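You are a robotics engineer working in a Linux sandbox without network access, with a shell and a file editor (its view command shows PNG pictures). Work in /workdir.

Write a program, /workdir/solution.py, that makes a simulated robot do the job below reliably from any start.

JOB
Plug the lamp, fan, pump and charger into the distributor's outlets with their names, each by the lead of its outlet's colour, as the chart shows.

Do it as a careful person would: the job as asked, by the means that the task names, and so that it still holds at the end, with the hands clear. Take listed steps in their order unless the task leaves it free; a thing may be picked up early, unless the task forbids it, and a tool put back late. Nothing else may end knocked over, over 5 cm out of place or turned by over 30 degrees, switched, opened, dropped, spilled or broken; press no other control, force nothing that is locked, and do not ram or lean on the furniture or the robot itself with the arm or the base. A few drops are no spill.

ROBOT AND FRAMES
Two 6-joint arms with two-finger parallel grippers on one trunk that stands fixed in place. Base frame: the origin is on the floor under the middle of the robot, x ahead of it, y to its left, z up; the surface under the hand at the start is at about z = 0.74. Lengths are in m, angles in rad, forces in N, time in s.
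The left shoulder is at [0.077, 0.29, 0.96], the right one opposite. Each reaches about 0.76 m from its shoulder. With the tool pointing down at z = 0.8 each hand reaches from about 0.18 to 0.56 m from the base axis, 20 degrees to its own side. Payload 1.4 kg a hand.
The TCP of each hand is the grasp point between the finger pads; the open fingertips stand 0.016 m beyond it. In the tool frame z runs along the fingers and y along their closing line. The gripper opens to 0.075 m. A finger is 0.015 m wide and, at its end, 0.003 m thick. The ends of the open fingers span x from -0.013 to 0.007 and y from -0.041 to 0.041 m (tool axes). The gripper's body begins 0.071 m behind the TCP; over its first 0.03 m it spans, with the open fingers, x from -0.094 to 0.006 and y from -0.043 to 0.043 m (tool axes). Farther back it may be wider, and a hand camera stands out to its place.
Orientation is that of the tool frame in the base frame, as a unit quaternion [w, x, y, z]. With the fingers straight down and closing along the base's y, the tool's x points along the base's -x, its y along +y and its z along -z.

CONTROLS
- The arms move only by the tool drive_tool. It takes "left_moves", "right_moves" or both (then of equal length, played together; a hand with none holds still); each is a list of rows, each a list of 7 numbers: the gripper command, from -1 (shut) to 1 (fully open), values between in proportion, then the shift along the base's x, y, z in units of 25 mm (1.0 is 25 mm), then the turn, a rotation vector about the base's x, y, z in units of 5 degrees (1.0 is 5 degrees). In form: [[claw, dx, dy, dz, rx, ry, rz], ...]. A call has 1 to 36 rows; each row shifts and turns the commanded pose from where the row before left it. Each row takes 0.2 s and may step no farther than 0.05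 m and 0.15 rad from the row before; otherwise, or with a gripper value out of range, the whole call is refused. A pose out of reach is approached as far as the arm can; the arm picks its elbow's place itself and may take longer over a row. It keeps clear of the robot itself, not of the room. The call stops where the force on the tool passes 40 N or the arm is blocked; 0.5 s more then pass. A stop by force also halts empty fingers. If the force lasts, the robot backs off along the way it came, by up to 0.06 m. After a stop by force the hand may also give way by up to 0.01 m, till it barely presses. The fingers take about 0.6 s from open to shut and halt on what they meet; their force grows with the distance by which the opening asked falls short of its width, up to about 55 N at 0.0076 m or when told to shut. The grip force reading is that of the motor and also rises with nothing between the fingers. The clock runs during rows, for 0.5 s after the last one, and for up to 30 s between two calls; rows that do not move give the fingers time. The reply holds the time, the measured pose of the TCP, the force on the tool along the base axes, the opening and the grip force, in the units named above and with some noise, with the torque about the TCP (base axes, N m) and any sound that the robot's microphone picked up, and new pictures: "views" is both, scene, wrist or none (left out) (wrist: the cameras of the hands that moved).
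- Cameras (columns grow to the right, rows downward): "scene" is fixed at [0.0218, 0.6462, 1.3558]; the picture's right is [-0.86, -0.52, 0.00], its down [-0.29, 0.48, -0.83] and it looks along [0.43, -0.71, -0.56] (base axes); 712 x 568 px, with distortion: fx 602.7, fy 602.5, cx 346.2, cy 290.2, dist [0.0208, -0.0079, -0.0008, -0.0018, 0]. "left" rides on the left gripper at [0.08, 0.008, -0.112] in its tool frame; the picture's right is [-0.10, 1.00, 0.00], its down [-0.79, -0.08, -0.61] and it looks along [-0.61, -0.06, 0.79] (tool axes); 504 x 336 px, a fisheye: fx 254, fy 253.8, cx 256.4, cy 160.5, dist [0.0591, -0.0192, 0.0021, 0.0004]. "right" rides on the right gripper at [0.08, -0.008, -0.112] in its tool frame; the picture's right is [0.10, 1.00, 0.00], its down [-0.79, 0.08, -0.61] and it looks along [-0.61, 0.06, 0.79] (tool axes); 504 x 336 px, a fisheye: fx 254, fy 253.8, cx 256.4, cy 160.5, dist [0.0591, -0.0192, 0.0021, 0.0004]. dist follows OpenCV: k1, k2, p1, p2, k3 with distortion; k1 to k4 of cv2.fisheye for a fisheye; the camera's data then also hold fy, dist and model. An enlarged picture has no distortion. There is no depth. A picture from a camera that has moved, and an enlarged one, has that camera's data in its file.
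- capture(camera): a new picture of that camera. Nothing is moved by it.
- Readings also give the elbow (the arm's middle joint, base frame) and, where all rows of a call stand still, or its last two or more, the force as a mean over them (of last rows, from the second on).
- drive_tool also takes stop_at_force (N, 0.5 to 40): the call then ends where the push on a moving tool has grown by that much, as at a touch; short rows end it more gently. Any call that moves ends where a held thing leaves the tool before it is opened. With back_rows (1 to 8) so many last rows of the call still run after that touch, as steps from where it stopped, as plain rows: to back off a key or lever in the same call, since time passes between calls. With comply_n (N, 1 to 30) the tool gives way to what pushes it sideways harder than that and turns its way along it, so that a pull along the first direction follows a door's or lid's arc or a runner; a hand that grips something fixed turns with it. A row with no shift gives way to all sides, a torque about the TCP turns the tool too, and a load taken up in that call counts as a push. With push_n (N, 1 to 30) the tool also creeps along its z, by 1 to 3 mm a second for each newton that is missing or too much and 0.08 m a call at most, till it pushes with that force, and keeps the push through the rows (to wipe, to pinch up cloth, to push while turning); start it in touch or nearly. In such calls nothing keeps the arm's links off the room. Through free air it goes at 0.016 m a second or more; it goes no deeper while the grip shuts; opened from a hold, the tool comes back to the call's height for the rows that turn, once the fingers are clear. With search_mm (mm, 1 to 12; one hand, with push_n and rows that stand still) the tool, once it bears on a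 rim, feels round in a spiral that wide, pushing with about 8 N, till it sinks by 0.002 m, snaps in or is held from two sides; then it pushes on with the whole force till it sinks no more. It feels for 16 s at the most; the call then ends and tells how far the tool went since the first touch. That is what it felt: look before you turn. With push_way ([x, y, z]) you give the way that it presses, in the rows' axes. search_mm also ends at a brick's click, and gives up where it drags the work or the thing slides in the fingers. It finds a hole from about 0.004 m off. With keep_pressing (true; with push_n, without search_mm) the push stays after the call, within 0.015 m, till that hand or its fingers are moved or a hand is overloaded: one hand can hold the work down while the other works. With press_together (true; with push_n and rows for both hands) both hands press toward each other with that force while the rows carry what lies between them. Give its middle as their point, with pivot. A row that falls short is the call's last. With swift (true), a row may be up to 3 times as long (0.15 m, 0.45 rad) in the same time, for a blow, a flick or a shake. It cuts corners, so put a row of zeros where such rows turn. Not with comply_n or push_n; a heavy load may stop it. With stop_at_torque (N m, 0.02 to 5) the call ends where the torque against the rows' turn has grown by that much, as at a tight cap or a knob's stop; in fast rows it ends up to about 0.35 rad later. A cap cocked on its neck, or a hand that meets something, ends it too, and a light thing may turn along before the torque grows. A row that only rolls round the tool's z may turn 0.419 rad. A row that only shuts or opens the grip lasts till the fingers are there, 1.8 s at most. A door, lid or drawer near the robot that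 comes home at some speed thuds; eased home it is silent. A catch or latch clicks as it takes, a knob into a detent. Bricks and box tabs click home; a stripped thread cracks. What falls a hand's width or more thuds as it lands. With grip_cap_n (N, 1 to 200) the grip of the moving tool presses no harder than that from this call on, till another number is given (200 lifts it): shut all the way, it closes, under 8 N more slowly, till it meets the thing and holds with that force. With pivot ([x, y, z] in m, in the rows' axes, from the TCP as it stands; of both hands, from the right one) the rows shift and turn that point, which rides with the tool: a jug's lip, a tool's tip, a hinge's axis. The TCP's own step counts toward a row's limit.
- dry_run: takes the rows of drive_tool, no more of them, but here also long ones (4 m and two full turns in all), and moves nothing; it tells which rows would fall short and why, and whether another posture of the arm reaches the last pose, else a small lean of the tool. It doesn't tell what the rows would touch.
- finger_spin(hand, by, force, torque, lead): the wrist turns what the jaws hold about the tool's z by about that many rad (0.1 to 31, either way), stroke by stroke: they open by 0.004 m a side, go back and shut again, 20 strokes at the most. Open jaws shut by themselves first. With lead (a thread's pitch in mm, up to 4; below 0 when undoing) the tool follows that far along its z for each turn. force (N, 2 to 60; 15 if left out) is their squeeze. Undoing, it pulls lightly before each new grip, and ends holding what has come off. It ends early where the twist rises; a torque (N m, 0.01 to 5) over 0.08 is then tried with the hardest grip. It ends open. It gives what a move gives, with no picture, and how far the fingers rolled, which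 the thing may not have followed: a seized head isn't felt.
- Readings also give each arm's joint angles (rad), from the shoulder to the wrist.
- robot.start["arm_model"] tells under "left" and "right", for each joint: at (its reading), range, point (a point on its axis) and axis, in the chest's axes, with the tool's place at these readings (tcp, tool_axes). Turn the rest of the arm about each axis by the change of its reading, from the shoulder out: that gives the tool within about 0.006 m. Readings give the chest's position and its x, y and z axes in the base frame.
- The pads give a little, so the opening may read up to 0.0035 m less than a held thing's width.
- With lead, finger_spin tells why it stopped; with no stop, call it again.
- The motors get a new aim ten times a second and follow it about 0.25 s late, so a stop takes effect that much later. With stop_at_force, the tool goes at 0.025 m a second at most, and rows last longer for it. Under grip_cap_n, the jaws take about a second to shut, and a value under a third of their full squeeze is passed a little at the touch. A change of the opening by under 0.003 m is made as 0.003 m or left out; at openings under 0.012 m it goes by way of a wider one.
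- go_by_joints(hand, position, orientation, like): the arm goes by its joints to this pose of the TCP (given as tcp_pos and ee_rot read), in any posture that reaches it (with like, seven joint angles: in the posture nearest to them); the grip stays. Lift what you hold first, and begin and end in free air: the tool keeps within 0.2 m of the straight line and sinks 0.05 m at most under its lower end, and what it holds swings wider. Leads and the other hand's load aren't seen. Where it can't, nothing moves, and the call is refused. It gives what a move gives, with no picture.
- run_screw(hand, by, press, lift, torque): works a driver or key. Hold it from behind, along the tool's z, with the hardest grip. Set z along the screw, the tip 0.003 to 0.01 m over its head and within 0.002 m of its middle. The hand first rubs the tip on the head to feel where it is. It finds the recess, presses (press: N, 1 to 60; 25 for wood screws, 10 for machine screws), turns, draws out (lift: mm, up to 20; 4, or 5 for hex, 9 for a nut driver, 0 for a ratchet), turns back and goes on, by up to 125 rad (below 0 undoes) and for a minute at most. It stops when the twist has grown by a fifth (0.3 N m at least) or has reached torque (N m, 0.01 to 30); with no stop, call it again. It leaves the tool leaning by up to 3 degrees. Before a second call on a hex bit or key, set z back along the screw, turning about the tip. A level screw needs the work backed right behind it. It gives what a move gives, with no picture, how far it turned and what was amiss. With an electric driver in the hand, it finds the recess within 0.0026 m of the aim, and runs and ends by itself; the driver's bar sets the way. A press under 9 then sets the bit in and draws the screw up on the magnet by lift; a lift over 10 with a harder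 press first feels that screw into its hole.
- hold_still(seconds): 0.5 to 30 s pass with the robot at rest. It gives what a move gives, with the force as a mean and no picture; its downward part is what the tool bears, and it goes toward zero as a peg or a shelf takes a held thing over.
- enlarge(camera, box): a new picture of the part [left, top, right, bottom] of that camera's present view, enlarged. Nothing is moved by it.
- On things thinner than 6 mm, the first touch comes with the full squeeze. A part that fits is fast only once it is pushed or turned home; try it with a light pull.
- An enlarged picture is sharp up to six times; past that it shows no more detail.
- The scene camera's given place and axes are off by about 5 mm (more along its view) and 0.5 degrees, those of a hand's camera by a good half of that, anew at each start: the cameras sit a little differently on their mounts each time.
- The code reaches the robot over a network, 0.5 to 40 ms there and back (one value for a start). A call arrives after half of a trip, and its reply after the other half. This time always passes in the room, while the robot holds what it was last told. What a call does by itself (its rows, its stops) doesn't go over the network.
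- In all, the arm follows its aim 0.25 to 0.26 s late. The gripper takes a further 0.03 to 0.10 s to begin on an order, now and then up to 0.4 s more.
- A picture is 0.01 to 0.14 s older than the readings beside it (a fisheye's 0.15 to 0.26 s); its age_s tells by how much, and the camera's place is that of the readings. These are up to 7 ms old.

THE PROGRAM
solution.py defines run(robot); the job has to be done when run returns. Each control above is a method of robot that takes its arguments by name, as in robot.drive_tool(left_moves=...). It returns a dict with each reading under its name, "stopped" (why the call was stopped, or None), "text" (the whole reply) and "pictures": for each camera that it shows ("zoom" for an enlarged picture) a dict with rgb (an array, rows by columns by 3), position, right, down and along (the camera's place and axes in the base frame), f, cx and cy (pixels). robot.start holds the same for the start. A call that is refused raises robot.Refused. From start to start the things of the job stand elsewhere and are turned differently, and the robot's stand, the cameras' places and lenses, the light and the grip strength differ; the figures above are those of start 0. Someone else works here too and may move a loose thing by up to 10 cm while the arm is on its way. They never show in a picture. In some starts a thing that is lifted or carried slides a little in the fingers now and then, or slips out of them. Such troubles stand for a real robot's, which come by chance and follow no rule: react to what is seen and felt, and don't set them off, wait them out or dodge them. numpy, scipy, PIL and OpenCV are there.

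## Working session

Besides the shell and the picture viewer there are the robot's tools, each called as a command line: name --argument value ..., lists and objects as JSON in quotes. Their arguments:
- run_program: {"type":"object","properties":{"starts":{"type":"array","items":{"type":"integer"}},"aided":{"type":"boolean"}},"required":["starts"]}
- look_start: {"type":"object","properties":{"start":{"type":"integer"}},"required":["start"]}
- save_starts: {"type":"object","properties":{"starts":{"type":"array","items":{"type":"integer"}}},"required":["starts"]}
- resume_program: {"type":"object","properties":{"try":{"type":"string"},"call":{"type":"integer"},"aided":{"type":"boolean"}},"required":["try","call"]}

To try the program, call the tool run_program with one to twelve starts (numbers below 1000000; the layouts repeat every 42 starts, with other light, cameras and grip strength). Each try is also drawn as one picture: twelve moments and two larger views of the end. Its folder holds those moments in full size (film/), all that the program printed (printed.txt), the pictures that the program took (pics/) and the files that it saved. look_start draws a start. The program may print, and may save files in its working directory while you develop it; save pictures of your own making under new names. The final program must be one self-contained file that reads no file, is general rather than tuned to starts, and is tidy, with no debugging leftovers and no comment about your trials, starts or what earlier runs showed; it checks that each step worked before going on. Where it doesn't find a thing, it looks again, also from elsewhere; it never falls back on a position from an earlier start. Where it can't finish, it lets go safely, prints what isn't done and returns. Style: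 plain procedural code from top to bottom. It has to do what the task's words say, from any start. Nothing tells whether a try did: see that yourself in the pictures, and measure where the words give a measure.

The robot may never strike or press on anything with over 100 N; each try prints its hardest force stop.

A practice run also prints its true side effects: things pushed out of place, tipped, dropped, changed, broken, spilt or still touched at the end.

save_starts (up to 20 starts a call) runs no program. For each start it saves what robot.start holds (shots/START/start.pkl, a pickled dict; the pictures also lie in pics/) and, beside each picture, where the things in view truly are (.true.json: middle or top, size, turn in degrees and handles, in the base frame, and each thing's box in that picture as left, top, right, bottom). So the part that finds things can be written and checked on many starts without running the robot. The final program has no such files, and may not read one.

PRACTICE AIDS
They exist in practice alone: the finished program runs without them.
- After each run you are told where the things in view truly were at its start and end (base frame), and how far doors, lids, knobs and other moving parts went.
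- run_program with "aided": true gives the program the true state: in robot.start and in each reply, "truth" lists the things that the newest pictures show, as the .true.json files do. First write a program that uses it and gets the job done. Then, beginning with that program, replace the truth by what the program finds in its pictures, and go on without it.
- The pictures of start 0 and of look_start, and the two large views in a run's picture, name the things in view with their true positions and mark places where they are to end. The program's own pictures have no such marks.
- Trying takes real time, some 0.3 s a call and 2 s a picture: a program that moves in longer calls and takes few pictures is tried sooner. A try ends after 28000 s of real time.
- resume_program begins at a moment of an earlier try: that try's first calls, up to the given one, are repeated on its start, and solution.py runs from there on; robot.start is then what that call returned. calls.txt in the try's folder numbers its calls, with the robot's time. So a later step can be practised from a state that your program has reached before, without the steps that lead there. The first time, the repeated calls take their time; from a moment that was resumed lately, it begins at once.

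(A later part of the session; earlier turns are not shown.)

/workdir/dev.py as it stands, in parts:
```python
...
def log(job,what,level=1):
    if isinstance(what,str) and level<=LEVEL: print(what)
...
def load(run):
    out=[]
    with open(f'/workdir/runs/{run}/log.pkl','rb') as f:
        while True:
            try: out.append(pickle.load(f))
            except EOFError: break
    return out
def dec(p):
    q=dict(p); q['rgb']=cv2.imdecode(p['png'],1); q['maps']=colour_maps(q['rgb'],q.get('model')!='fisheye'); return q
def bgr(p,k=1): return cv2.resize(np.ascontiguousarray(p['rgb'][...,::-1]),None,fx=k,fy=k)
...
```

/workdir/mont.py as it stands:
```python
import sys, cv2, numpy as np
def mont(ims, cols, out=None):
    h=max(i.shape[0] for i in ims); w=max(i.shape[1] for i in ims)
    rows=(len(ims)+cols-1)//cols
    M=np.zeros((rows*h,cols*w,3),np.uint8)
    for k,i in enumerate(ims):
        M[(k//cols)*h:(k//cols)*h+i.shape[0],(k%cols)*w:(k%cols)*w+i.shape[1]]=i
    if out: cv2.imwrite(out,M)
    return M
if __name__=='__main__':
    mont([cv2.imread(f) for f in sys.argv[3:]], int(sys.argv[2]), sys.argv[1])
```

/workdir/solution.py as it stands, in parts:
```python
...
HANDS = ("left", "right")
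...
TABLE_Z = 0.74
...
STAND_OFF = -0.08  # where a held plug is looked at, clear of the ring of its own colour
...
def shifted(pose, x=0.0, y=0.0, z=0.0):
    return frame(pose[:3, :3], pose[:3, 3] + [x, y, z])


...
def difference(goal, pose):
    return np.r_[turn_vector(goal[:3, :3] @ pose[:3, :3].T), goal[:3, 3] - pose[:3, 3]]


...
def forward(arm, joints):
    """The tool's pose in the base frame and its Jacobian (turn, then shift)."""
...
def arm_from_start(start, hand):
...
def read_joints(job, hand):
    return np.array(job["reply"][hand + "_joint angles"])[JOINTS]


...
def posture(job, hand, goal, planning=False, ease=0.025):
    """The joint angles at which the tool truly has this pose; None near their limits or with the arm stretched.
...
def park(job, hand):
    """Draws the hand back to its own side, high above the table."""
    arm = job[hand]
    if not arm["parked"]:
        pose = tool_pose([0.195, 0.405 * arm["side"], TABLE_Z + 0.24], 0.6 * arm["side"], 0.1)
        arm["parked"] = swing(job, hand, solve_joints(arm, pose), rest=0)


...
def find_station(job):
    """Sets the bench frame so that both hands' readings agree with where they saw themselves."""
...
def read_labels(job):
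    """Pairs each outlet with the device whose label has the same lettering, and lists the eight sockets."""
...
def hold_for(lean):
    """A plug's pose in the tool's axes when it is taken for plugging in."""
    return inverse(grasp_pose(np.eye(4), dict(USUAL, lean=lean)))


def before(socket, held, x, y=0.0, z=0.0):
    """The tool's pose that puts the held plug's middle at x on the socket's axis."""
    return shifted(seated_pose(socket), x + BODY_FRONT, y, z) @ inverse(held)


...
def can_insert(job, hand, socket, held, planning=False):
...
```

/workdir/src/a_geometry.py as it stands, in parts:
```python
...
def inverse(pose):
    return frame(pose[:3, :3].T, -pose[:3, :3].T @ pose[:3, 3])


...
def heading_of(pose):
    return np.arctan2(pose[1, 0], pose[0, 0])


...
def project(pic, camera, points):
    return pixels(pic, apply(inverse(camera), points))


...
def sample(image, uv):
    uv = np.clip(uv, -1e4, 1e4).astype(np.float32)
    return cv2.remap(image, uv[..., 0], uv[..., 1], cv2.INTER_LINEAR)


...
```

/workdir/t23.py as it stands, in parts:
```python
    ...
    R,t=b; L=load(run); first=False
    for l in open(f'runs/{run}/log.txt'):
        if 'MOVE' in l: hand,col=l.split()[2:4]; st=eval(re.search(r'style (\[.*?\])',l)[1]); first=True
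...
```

```bash
cd /workdir && cat > t27.py <<'E'
# survey pictures before each move of a run
import dev,sys,re
from dev import *
for k,run in enumerate(sys.argv[1:]):
    L=load(run); ims=[]
    for line in open(f'runs/{run}/log.txt'):
        if ' MOVE ' in line:
            t=float(line.split()[0]); es=[e for e in L if e['time']<=t+0.05 and len(e['pics'])==1][-2:]
            cell=0.0015
            xs,ys=np.meshgrid(np.arange(0.03,-0.27,-cell),np.arange(0.46,-0.41,-cell),indexing='ij')
            P=np.stack([xs,ys,np.full_like(xs,0.008)],-1); out=np.zeros(xs.shape+(3,),np.uint8)
            es=sorted(es,key=lambda e:e['pics'][0]['camera'][1,3])
            for e,m in zip(es,(ys<0.0,ys>=0.0)):
                p=e['pics'][0]; im=S.sample(bgr(dec(p)),S.project(p,p['camera'],P)); out[m]=im[m]
            cv2.putText(out,' '.join(line.split()[:4])+' '+line.split('->')[1].split()[0],(5,14),0,0.45,(255,255,255),1); ims.append(out)
    mont(ims[:15],3,f'v/{"abcdef"[k]}.png')
E
cat dev.py; rm -f v/*.png; python3 t27.py 019_start2 019_start8 019_start3
```

```text
import sys,pickle,glob,numpy as np,cv2,time
for f in sorted(glob.glob('/workdir/src/[a-h]_*.py')): exec(open(f).read(),globals())
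from mont import mont
def log(job,what,level=1):
    if isinstance(what,str) and level<=LEVEL: print(what)
LEVEL=1
def load(run):
    out=[]
    with open(f'/workdir/runs/{run}/log.pkl','rb') as f:
        while True:
            try: out.append(pickle.load(f))
            except EOFError: break
    return out
def dec(p):
    q=dict(p); q['rgb']=cv2.imdecode(p['png'],1); q['maps']=colour_maps(q['rgb'],q.get('model')!='fisheye'); return q
def bgr(p,k=1): return cv2.resize(np.ascontiguousarray(p['rgb'][...,::-1]),None,fx=k,fy=k)
def drawplug(p,P,im,k=1,col=(255,0,255)):
    pts=plug_outline(p,P)[0]
    for a in project(p,p['camera'],apply(P,np.r_[pts,[[0.027,0,0]]])): cv2.circle(im,(int((a[0]+.5)*k),int((a[1]+.5)*k)),1,col,-1)
    return im
def truth_plugs(e):
    out=[]
    for t in e['truth'] or []:
        if 'plug' in t['name']:
            out.append((t['name'].split()[0],e['bench']@level_pose(t['centre'],np.radians(t['yaw']+90)),t.get('tilt')))
    return out
def brief(p):
    return f"({p[0,3]*1e3:.1f},{p[1,3]*1e3:.1f},{p[2,3]*1e3:.1f} h{np.degrees(heading_of(p)):.1f} p{np.degrees(np.arcsin(p[2,0])):.1f})"
def true_plug(job,plug): return ''
def fake_job(start,e):
    st=pickle.load(open(f'/workdir/shots/{start%42}/start.pkl','rb'))
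    job=dict(reply=e['reply'],bench=e['bench'],sockets=[dict({'roll':0},**k) for k in e['sockets']],misses=[],close_ups=[],setbacks=0,edges=bench_edges([0,1,2,3]))
    job.update({h:arm_from_start(st,h) for h in HANDS}); return jobTraceback (most recent call last):
  File "/workdir/t27.py", line 14, in <module>
    p=e['pics'][0]; im=S.sample(bgr(dec(p)),S.project(p,p['camera'],P)); out[m]=im[m]
                       ^
NameError: name 'S' is not defined
```

```bash
cd /workdir && sed -i 's/S\.sample/sample/; s/S\.project/project/' t27.py && python3 t27.py 019_start2 019_start8 019_start3; ls v
```

```text
0.txt
1.txt
a.png
b.png
c.png
```

View /workdir/v/a.png

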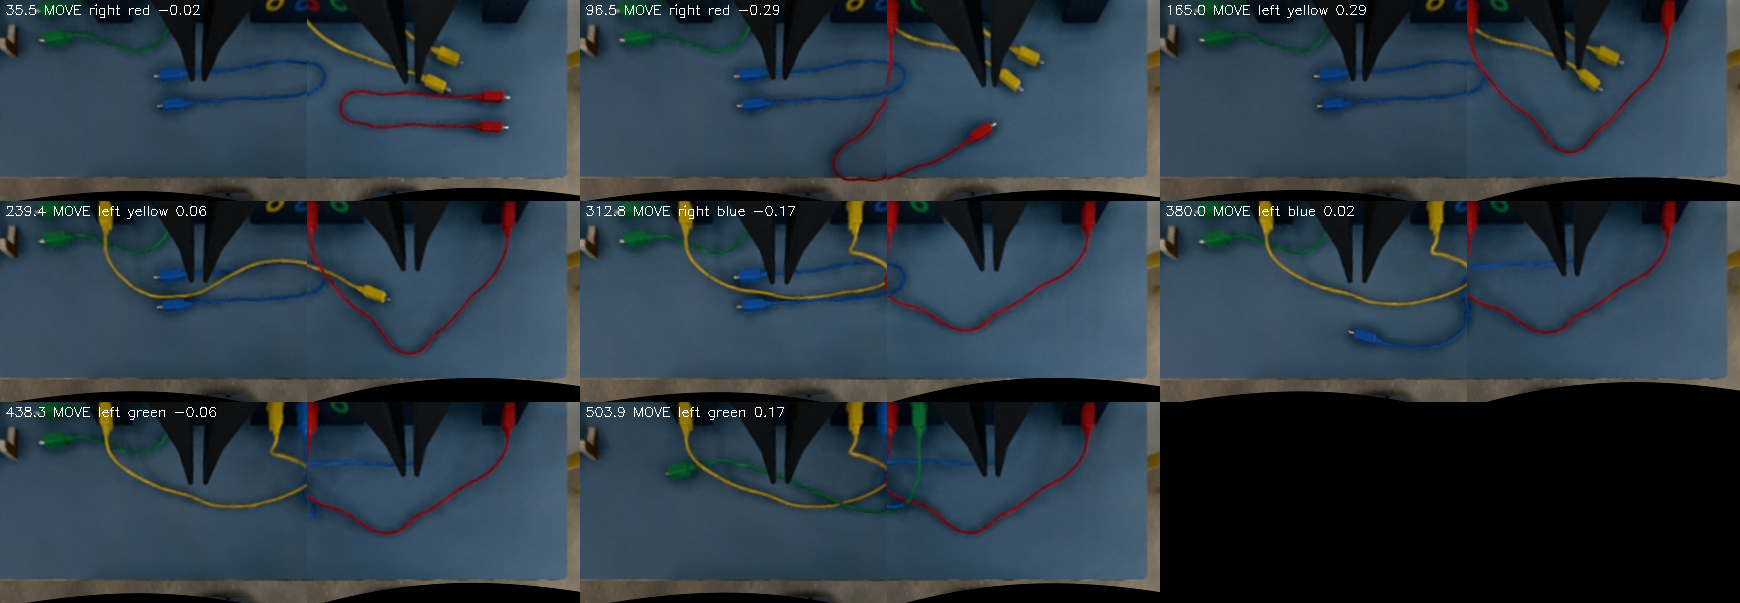

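View /workdir/v/b.png

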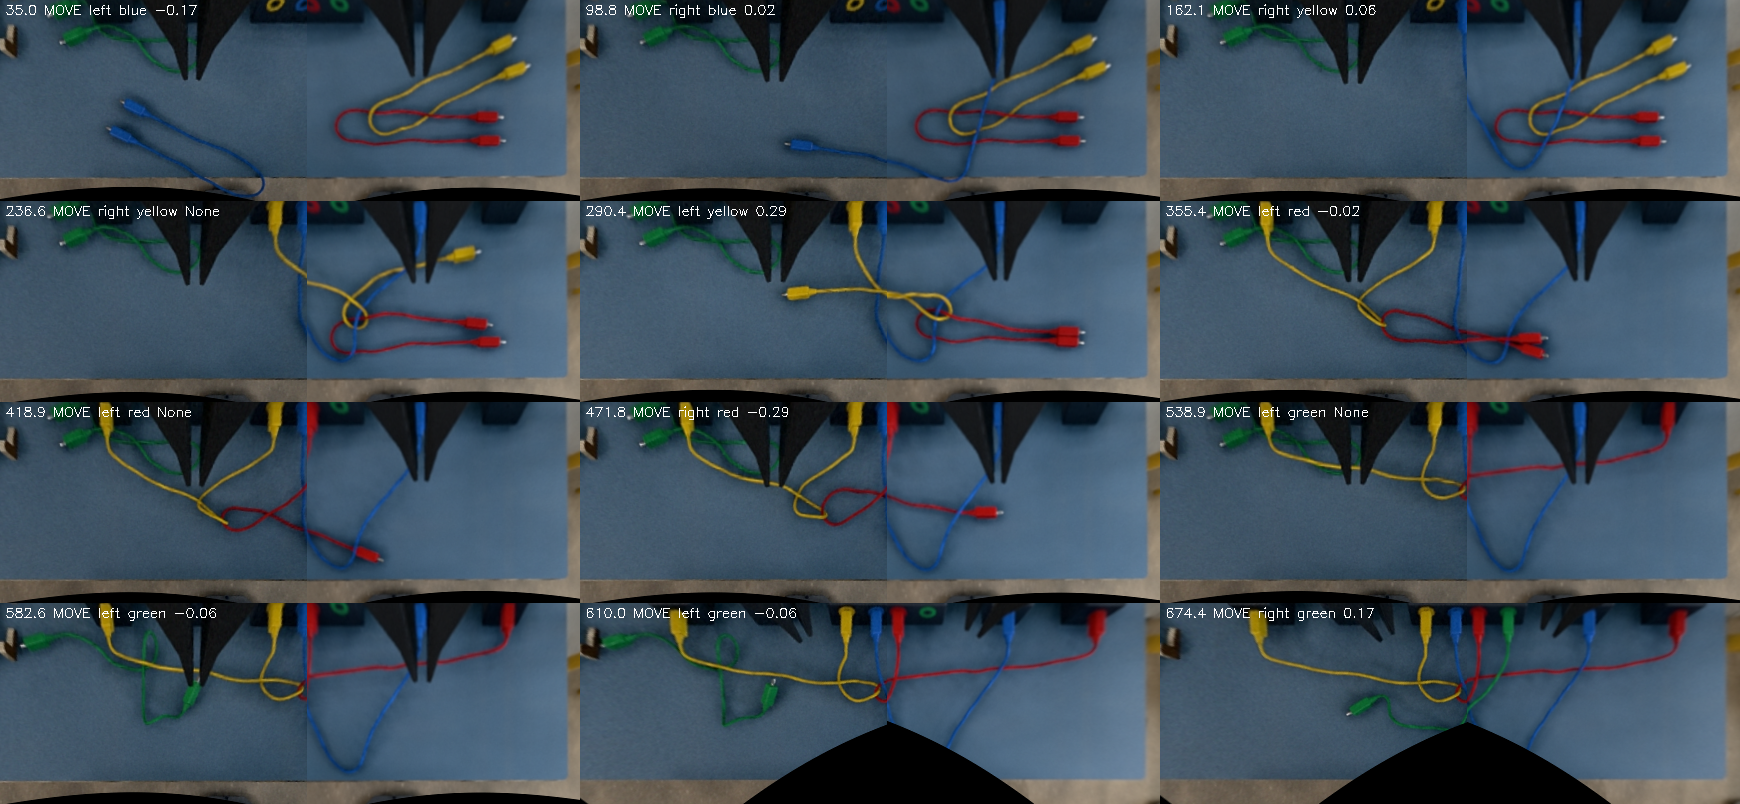

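View /workdir/v/c.png

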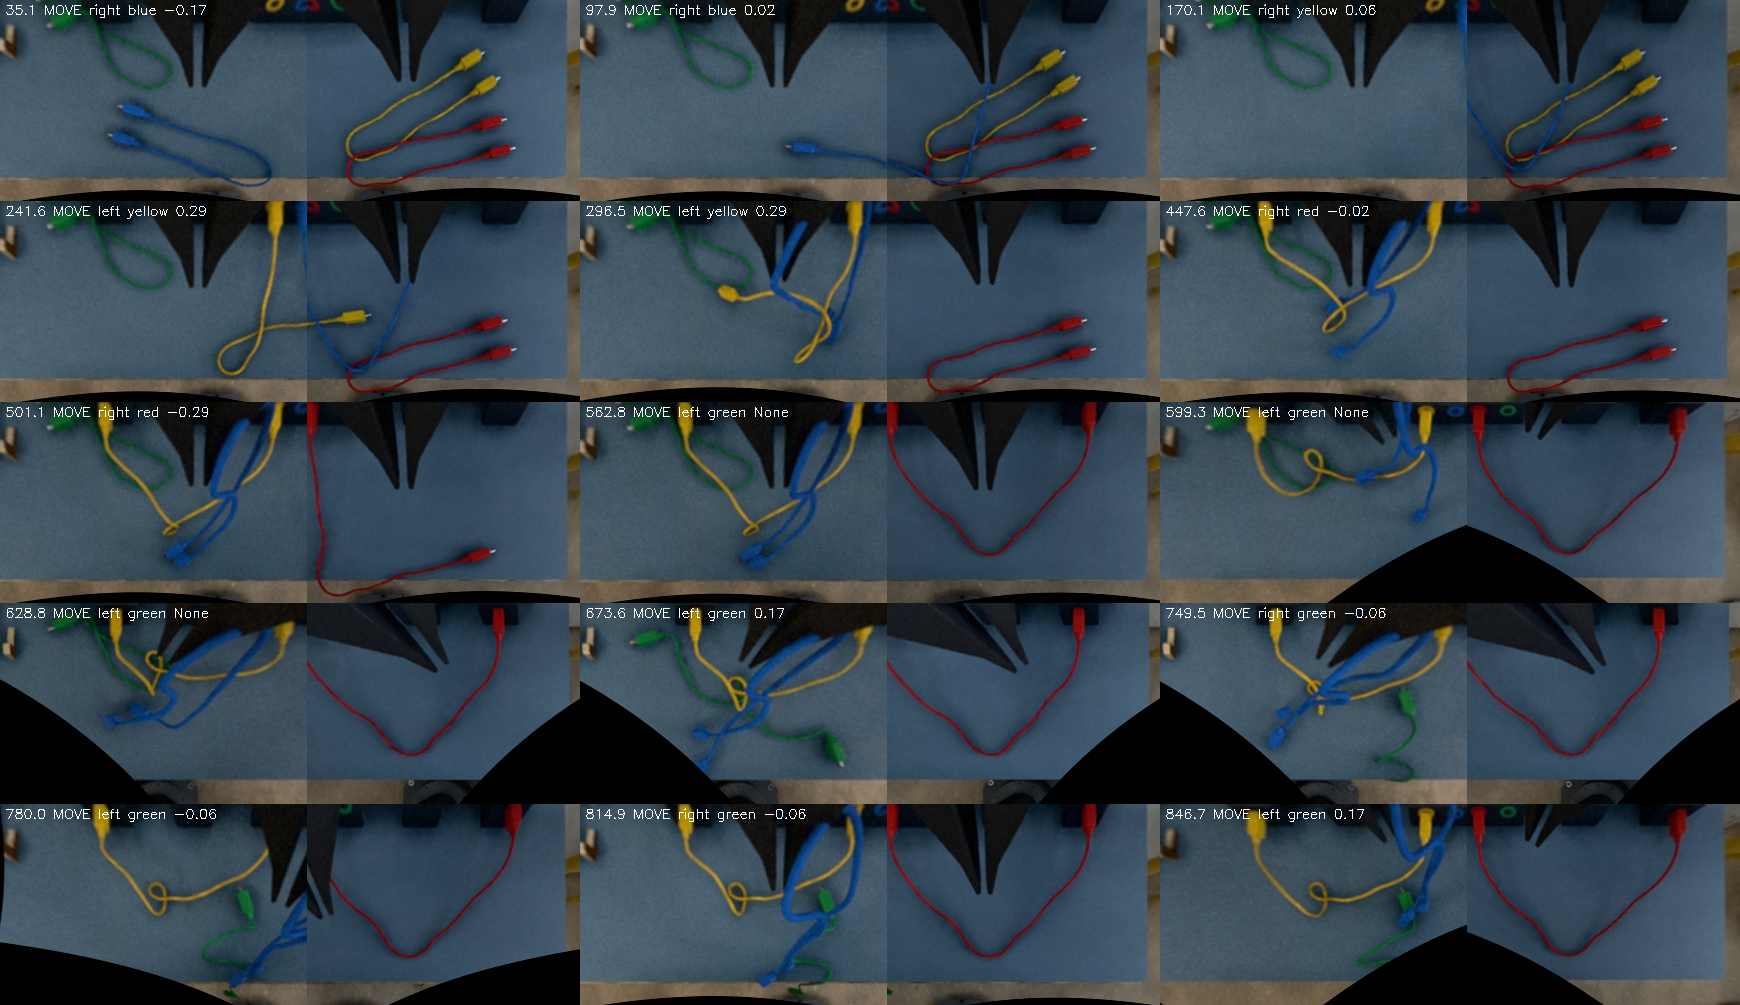

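```bash
cd /workdir && cp -r src src_v3 && cat src/[a-h]_*.py src/z_debug.py > solution.py && cat >> solution.py <<'E'

def run(robot):
    job = {"robot": robot, "reply": robot.start, "bench": shifted(np.eye(4), -1, 0, -TABLE_Z),
           "sockets": [], "misses": [], "close_ups": [], "setbacks": 0}
    job.update({hand: arm_from_start(robot.start, hand) for hand in HANDS})
    find_station(job); read_labels(job)
    park(job, "left")
    print(np.round(job["right"]["range"], 2).tolist())
    first = True
    for s in job["sockets"]:
      for hand in HANDS:
        if abs(s["y"]) < 0.1 or hand == "left": continue
        for lean in (0.45, 0.55, 0.35, 0.25):
            out = []
            for roll in (0, 0.2, -0.2, 0.4, -0.4, 0.55, -0.55):
                held = hold_for(lean); sock = dict(s, roll=roll)
                mine = can_insert(job, hand, sock, held, True)
                ps = [posture(job, hand, before(sock, held, x, z=z)) for x, z in ((STAND_OFF, 0.05), (STAND_OFF, 0), (-0.016, 0))]
                if any(p is None for p in ps): out.append("none"); continue
                js = [read_joints(job, hand)]
                js = [js[0] + (ps[0] - js[0]) * t for t in np.linspace(0, 1, 6)] + ps[1:]
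                poses = [forward(job[hand], j)[0] for j in js]
                rows = [[-1, *(d[3:] / 0.025).tolist(), *(np.degrees(d[:3]) / 5).tolist()] for d in (difference(b, a) for a, b in zip(poses, poses[1:]))]
                r = robot.dry_run(**{hand + "_moves": rows})
                if first or (s["y"] == -0.17 and lean == 0.55 and roll == -0.4): print({k: v for k, v in r.items() if k != "truth"}); first = False
                out.append(f"{roll}:{int(mine)}{'S' if 'short by' in r['text'] else '+'}")
            print(s["y"], hand, lean, out)
E
```

```text
(no output)
```

run_program --starts '[22]' --aided true

```text
start 22: the program ran to its end; ended at 29 s after 98 calls; force stops 0; side effects: none; picture: runs/020_start22/film.png
truly, at the start (base frame, m): yellow lead middle [0.338, -0.278, 0.744]; yellow plug middle [0.246, -0.375, 0.747], turned 146.0 degrees; yellow plug middle [0.284, -0.398, 0.747], turned 148.0 degrees; green lead middle [0.445, -0.234, 0.744]; green plug middle [0.525, -0.131, 0.747], turned -44.0 degrees; green plug middle [0.557, -0.161, 0.747], turned -47.0 degrees; blue lead middle [0.465, -0.046, 0.743]; blue plug middle [0.59, -0.002, 0.747], turned -80.0 degrees; blue plug middle [0.598, -0.046, 0.747], turned -80.0 degrees; red lead middle [0.238, -0.439, 0.743]; red plug middle [0.122, -0.504, 0.747], turned 129.0 degrees; red plug middle [0.15, -0.539, 0.747], turned 129.0 degrees
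truly, at the end (base frame, m): yellow lead middle [0.338, -0.278, 0.744]; yellow plug middle [0.246, -0.375, 0.747], turned 146.0 degrees; yellow plug middle [0.284, -0.398, 0.747], turned 148.0 degrees; green lead middle [0.445, -0.234, 0.744]; green plug middle [0.525, -0.131, 0.747], turned -44.0 degrees; green plug middle [0.557, -0.161, 0.747], turned -47.0 degrees; blue lead middle [0.465, -0.046, 0.743]; blue plug middle [0.59, -0.002, 0.747], turned -80.0 degrees; blue plug middle [0.598, -0.046, 0.747], turned -80.0 degrees; red lead middle [0.238, -0.439, 0.743]; red plug middle [0.122, -0.504, 0.747], turned 129.0 degrees; red plug middle [0.15, -0.539, 0.747], turned 129.0 degrees; walnut wedge middle [0.716, -0.001, 0.751], turned -45.0 degrees; walnut wedge middle [0.779, -0.065, 0.751], turned -45.0 degrees; white shelf strip middle [0.799, 0.021, 0.776], turned -45.0 degrees; wiring chart middle [0.713, -0.51, 0.887], turned -129.0 degrees
[[-2.58, 3.02], [-1.54, 2.06], [0.03, 3.05], [-1.54, 1.54], [0.03, 3.11], [-2.06, 2.06]]
{'stopped': None, 'text': 'every row is in reach', 'every row is in reach': '', 'pictures': {}}
0.29 right 0.45 ['none', '0.2:0+', 'none', '0.4:1+', 'none', '0.55:1+', 'none']
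0.29 right 0.55 ['none', '0.2:0+', 'none', '0.4:1+', 'none', '0.55:1+', 'none']
0.29 right 0.35 ['none', '0.2:0+', 'none', '0.4:1+', 'none', '0.55:1+', 'none']
0.29 right 0.25 ['none', 'none', 'none', '0.4:0+', 'none', '0.55:0+', 'none']
-0.17 right 0.45 ['0:0S', '0.2:0S', '-0.2:0S', '0.4:0S', '-0.4:1S', '0.55:0S', '-0.55:1S']
{'stopped': None, 'text': "right hand would fall short: row 6, 7 (row 6: the arm would meet the robot's body; short by 0.03 m and 0.0 rad; another posture of the arm reaches the last pose)", 'right hand would fall short': "row 6, 7 (row 6: the arm would meet the robot's body; short by 0.03 m and 0.0 rad; another posture of the arm reaches the last pose)", 'pictures': {}}
-0.17 right 0.55 ['0:0S', '0.2:0S', '-0.2:0S', '0.4:0S', '-0.4:0S', '0.55:0S', '-0.55:1S']
-0.17 right 0.35 ['0:0+', '0.2:0S', '-0.2:1+', '0.4:0S', '-0.4:1+', '0.55:0S', '-0.55:1+']
-0.17 right 0.25 ['0:0+', '0.2:0+', '-0.2:0+', '0.4:0S', '-0.4:0+', '0.55:0S', '-0.55:0+']
-0.29 right 0.45 ['0:0S', '0.2:0S', '-0.2:0S', '0.4:0S', '-0.4:0S', '0.55:0S', '-0.55:0S']
-0.29 right 0.55 ['0:0S', '0.2:0S', '-0.2:0S', '0.4:0S', '-0.4:0S', '0.55:0S', '-0.55:0S']
-0.29 right 0.35 ['0:0S', '0.2:0S', '-0.2:0S', '0.4:1S', '-0.4:0S', '0.55:1S', '-0.55:0S']
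-0.29 right 0.25 ['0:0S', '0.2:0+', '-0.2:0S', '0.4:0+', '-0.4:0S', '0.55:0+', '-0.55:0S']
0.17 right 0.45 ['0:1+', '0.2:1+', '-0.2:1+', '0.4:1+', 'none', '0.55:1+', 'none']
0.17 right 0.55 ['0:1+', '0.2:1+', '-0.2:1+', '0.4:1+', '-0.4:0+', '0.55:1+', 'none']
0.17 right 0.35 ['0:1+', '0.2:1+', '-0.2:0+', '0.4:1+', 'none', '0.55:1+', 'none']
0.17 right 0.25 ['0:0+', '0.2:0+', '-0.2:0+', '0.4:0+', 'none', '0.55:0+', 'none']
```

```bash
cd /workdir && cat t26.py | head -40; python3 - <<'E'
import json,glob
for s in range(42):
    ts=[]
    for f in glob.glob(f'shots/{s}/pics/*.true.json'): 
        j=json.load(open(f)); ts+= j if isinstance(j,list) else j.get('things',[])
    w=[t for t in ts if 'wedge' in t['name'] or 'shelf' in t['name'] or 'ladder' in t['name'] or 'rail' in t['name']]
    print(s,sorted({(t['name'][:7],t['yaw'],tuple(t.get('centre',[0,0])[:2])) for t in w})[:1],end='; ')
E
```

```text
import dev,sys
from dev import *
LAY=pickle.load(open('layouts.pkl','rb'))
L=load('015_start1'); socks=L[20]['sockets']
for s in range(int(sys.argv[1]),42,2):
    b,plugs=LAY[s]; st=pickle.load(open(f'shots/{s}/start.pkl','rb'))
    job=fake_job(s,dict(reply=st,bench=b,sockets=[dict(k,done=False,failures=[],roll=0) for k in socks]))
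    ways=ways_in(job); out=[]
    for c in range(4):
        Q=sorted([dict(colour=c,pose=P,cord=False) for n,P in plugs if n==COLOURS[c]],key=lambda q:-q['pose'][0,3]); M=[]
        for i,q in enumerate(Q):
            d=direct_moves(job,q,Q[1-i] if len(Q)>1 else None,ways)
            M+=[dict(m,i=i) for m in d or relay_moves(job,q,[])]
        m=min(M,key=lambda m:m['cost'],default=None)
        if not m: out.append(f'{COLOURS[c][0]}:NONE'); continue
        far=m['socket'] and m['socket']['y']==(0.29,-0.17,-0.02,-0.06)[c]
        out.append(f"{COLOURS[c][0]}:{m['hand'][0]}{'io'[m['i']]}{'REL' if not m['socket'] else 'far' if far else 'NEAR'}{m['cost']:.1f}")
    print(s,' '.join(out),flush=True)
0 [('walnut ', 0.0, (0.457, 0.455))]; 1 [('walnut ', 0.0, (0.457, 0.455))]; 2 [('walnut ', 0.0, (0.457, 0.455))]; 3 []; 4 []; 5 [('walnut ', 0.0, (0.457, 0.355))]; 6 []; 7 []; 8 [('walnut ', 0.0, (0.457, 0.455))]; 9 []; 10 [('walnut ', 162.0, (0.395, 0.471))]; 11 [('walnut ', 0.0, (0.457, 0.355))]; 12 []; 13 [('walnut ', 0.0, (0.457, 0.355))]; 14 []; 15 [('walnut ', 0.0, (0.457, 0.455))]; 16 [('walnut ', 0.0, (0.457, 0.405))]; 17 [('walnut ', 0.0, (0.457, 0.405))]; 18 [('walnut ', 0.0, (0.457, 0.455))]; 19 [('walnut ', 0.0, (0.457, 0.455))]; 20 [('walnut ', 0.0, (0.457, 0.455))]; 21 []; 22 []; 23 [('walnut ', 0.0, (0.457, 0.455))]; 24 [('oak gua', -90.0, (0.395, 0.62))]; 25 [('walnut ', 0.0, (0.457, 0.455))]; 26 []; 27 []; 28 []; 29 [('walnut ', 0.0, (0.457, 0.455))]; 30 []; 31 [('walnut ', 0.0, (0.457, 0.455))]; 32 [('walnut ', 0.0, (0.457, 0.405))]; 33 [('walnut ', 0.0, (0.457, 0.455))]; 34 [('walnut ', 0.0, (0.457, 0.455))]; 35 []; 36 [('walnut ', 0.0, (0.457, 0.455))]; 37 [('oak gua', -90.0, (0.345, 0.62))]; 38 [('walnut ', 0.0, (0.457, 0.455))]; 39 [('oak gua', -90.0, (0.345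, 0.57))]; 40 [('walnut ', 0.0, (0.457, 0.455))]; 41 []; 
```

```bash
cd /workdir && python3 - <<'E'
from dev import *
LAY=pickle.load(open('layouts.pkl','rb'))
for s in range(42):
    b,plugs=LAY[s]; i=inverse(b)
    print(s,f"{i[0,3]:.2f},{i[1,3]:.2f},{np.degrees(heading_of(i)):.0f}",end=' | ')
E
```

```text
0 0.47,0.01,4 | 1 0.51,0.03,-4 | 2 0.46,0.00,0 | 3 0.50,-0.01,4 | 4 0.49,0.01,4 | 5 0.46,-0.09,0 | 6 0.47,-0.03,8 | 7 0.52,-0.01,4 | 8 0.48,0.00,0 | 9 0.48,-0.00,-4 | 10 0.48,0.01,0 | 11 0.48,-0.09,0 | 12 0.51,0.04,0 | 13 0.46,-0.12,0 | 14 0.54,0.03,-4 | 15 0.48,0.01,0 | 16 0.49,-0.03,0 | 17 0.48,-0.01,0 | 18 0.50,0.01,-4 | 19 0.49,0.02,-4 | 20 0.50,0.02,-4 | 21 0.54,0.02,0 | 22 0.41,-0.33,-44 | 23 0.47,0.01,-4 | 24 0.51,0.00,-4 | 25 0.50,0.02,-4 | 26 0.49,0.01,0 | 27 0.51,0.01,-4 | 28 0.48,0.01,4 | 29 0.50,0.00,4 | 30 0.48,-0.03,0 | 31 0.48,0.01,0 | 32 0.48,-0.04,0 | 33 0.46,0.01,0 | 34 0.46,-0.01,0 | 35 0.49,-0.06,4 | 36 0.47,0.01,-4 | 37 0.52,-0.05,4 | 38 0.49,0.01,0 | 39 0.48,-0.05,0 | 40 0.48,-0.00,0 | 41 0.47,-0.00,0 | 
```

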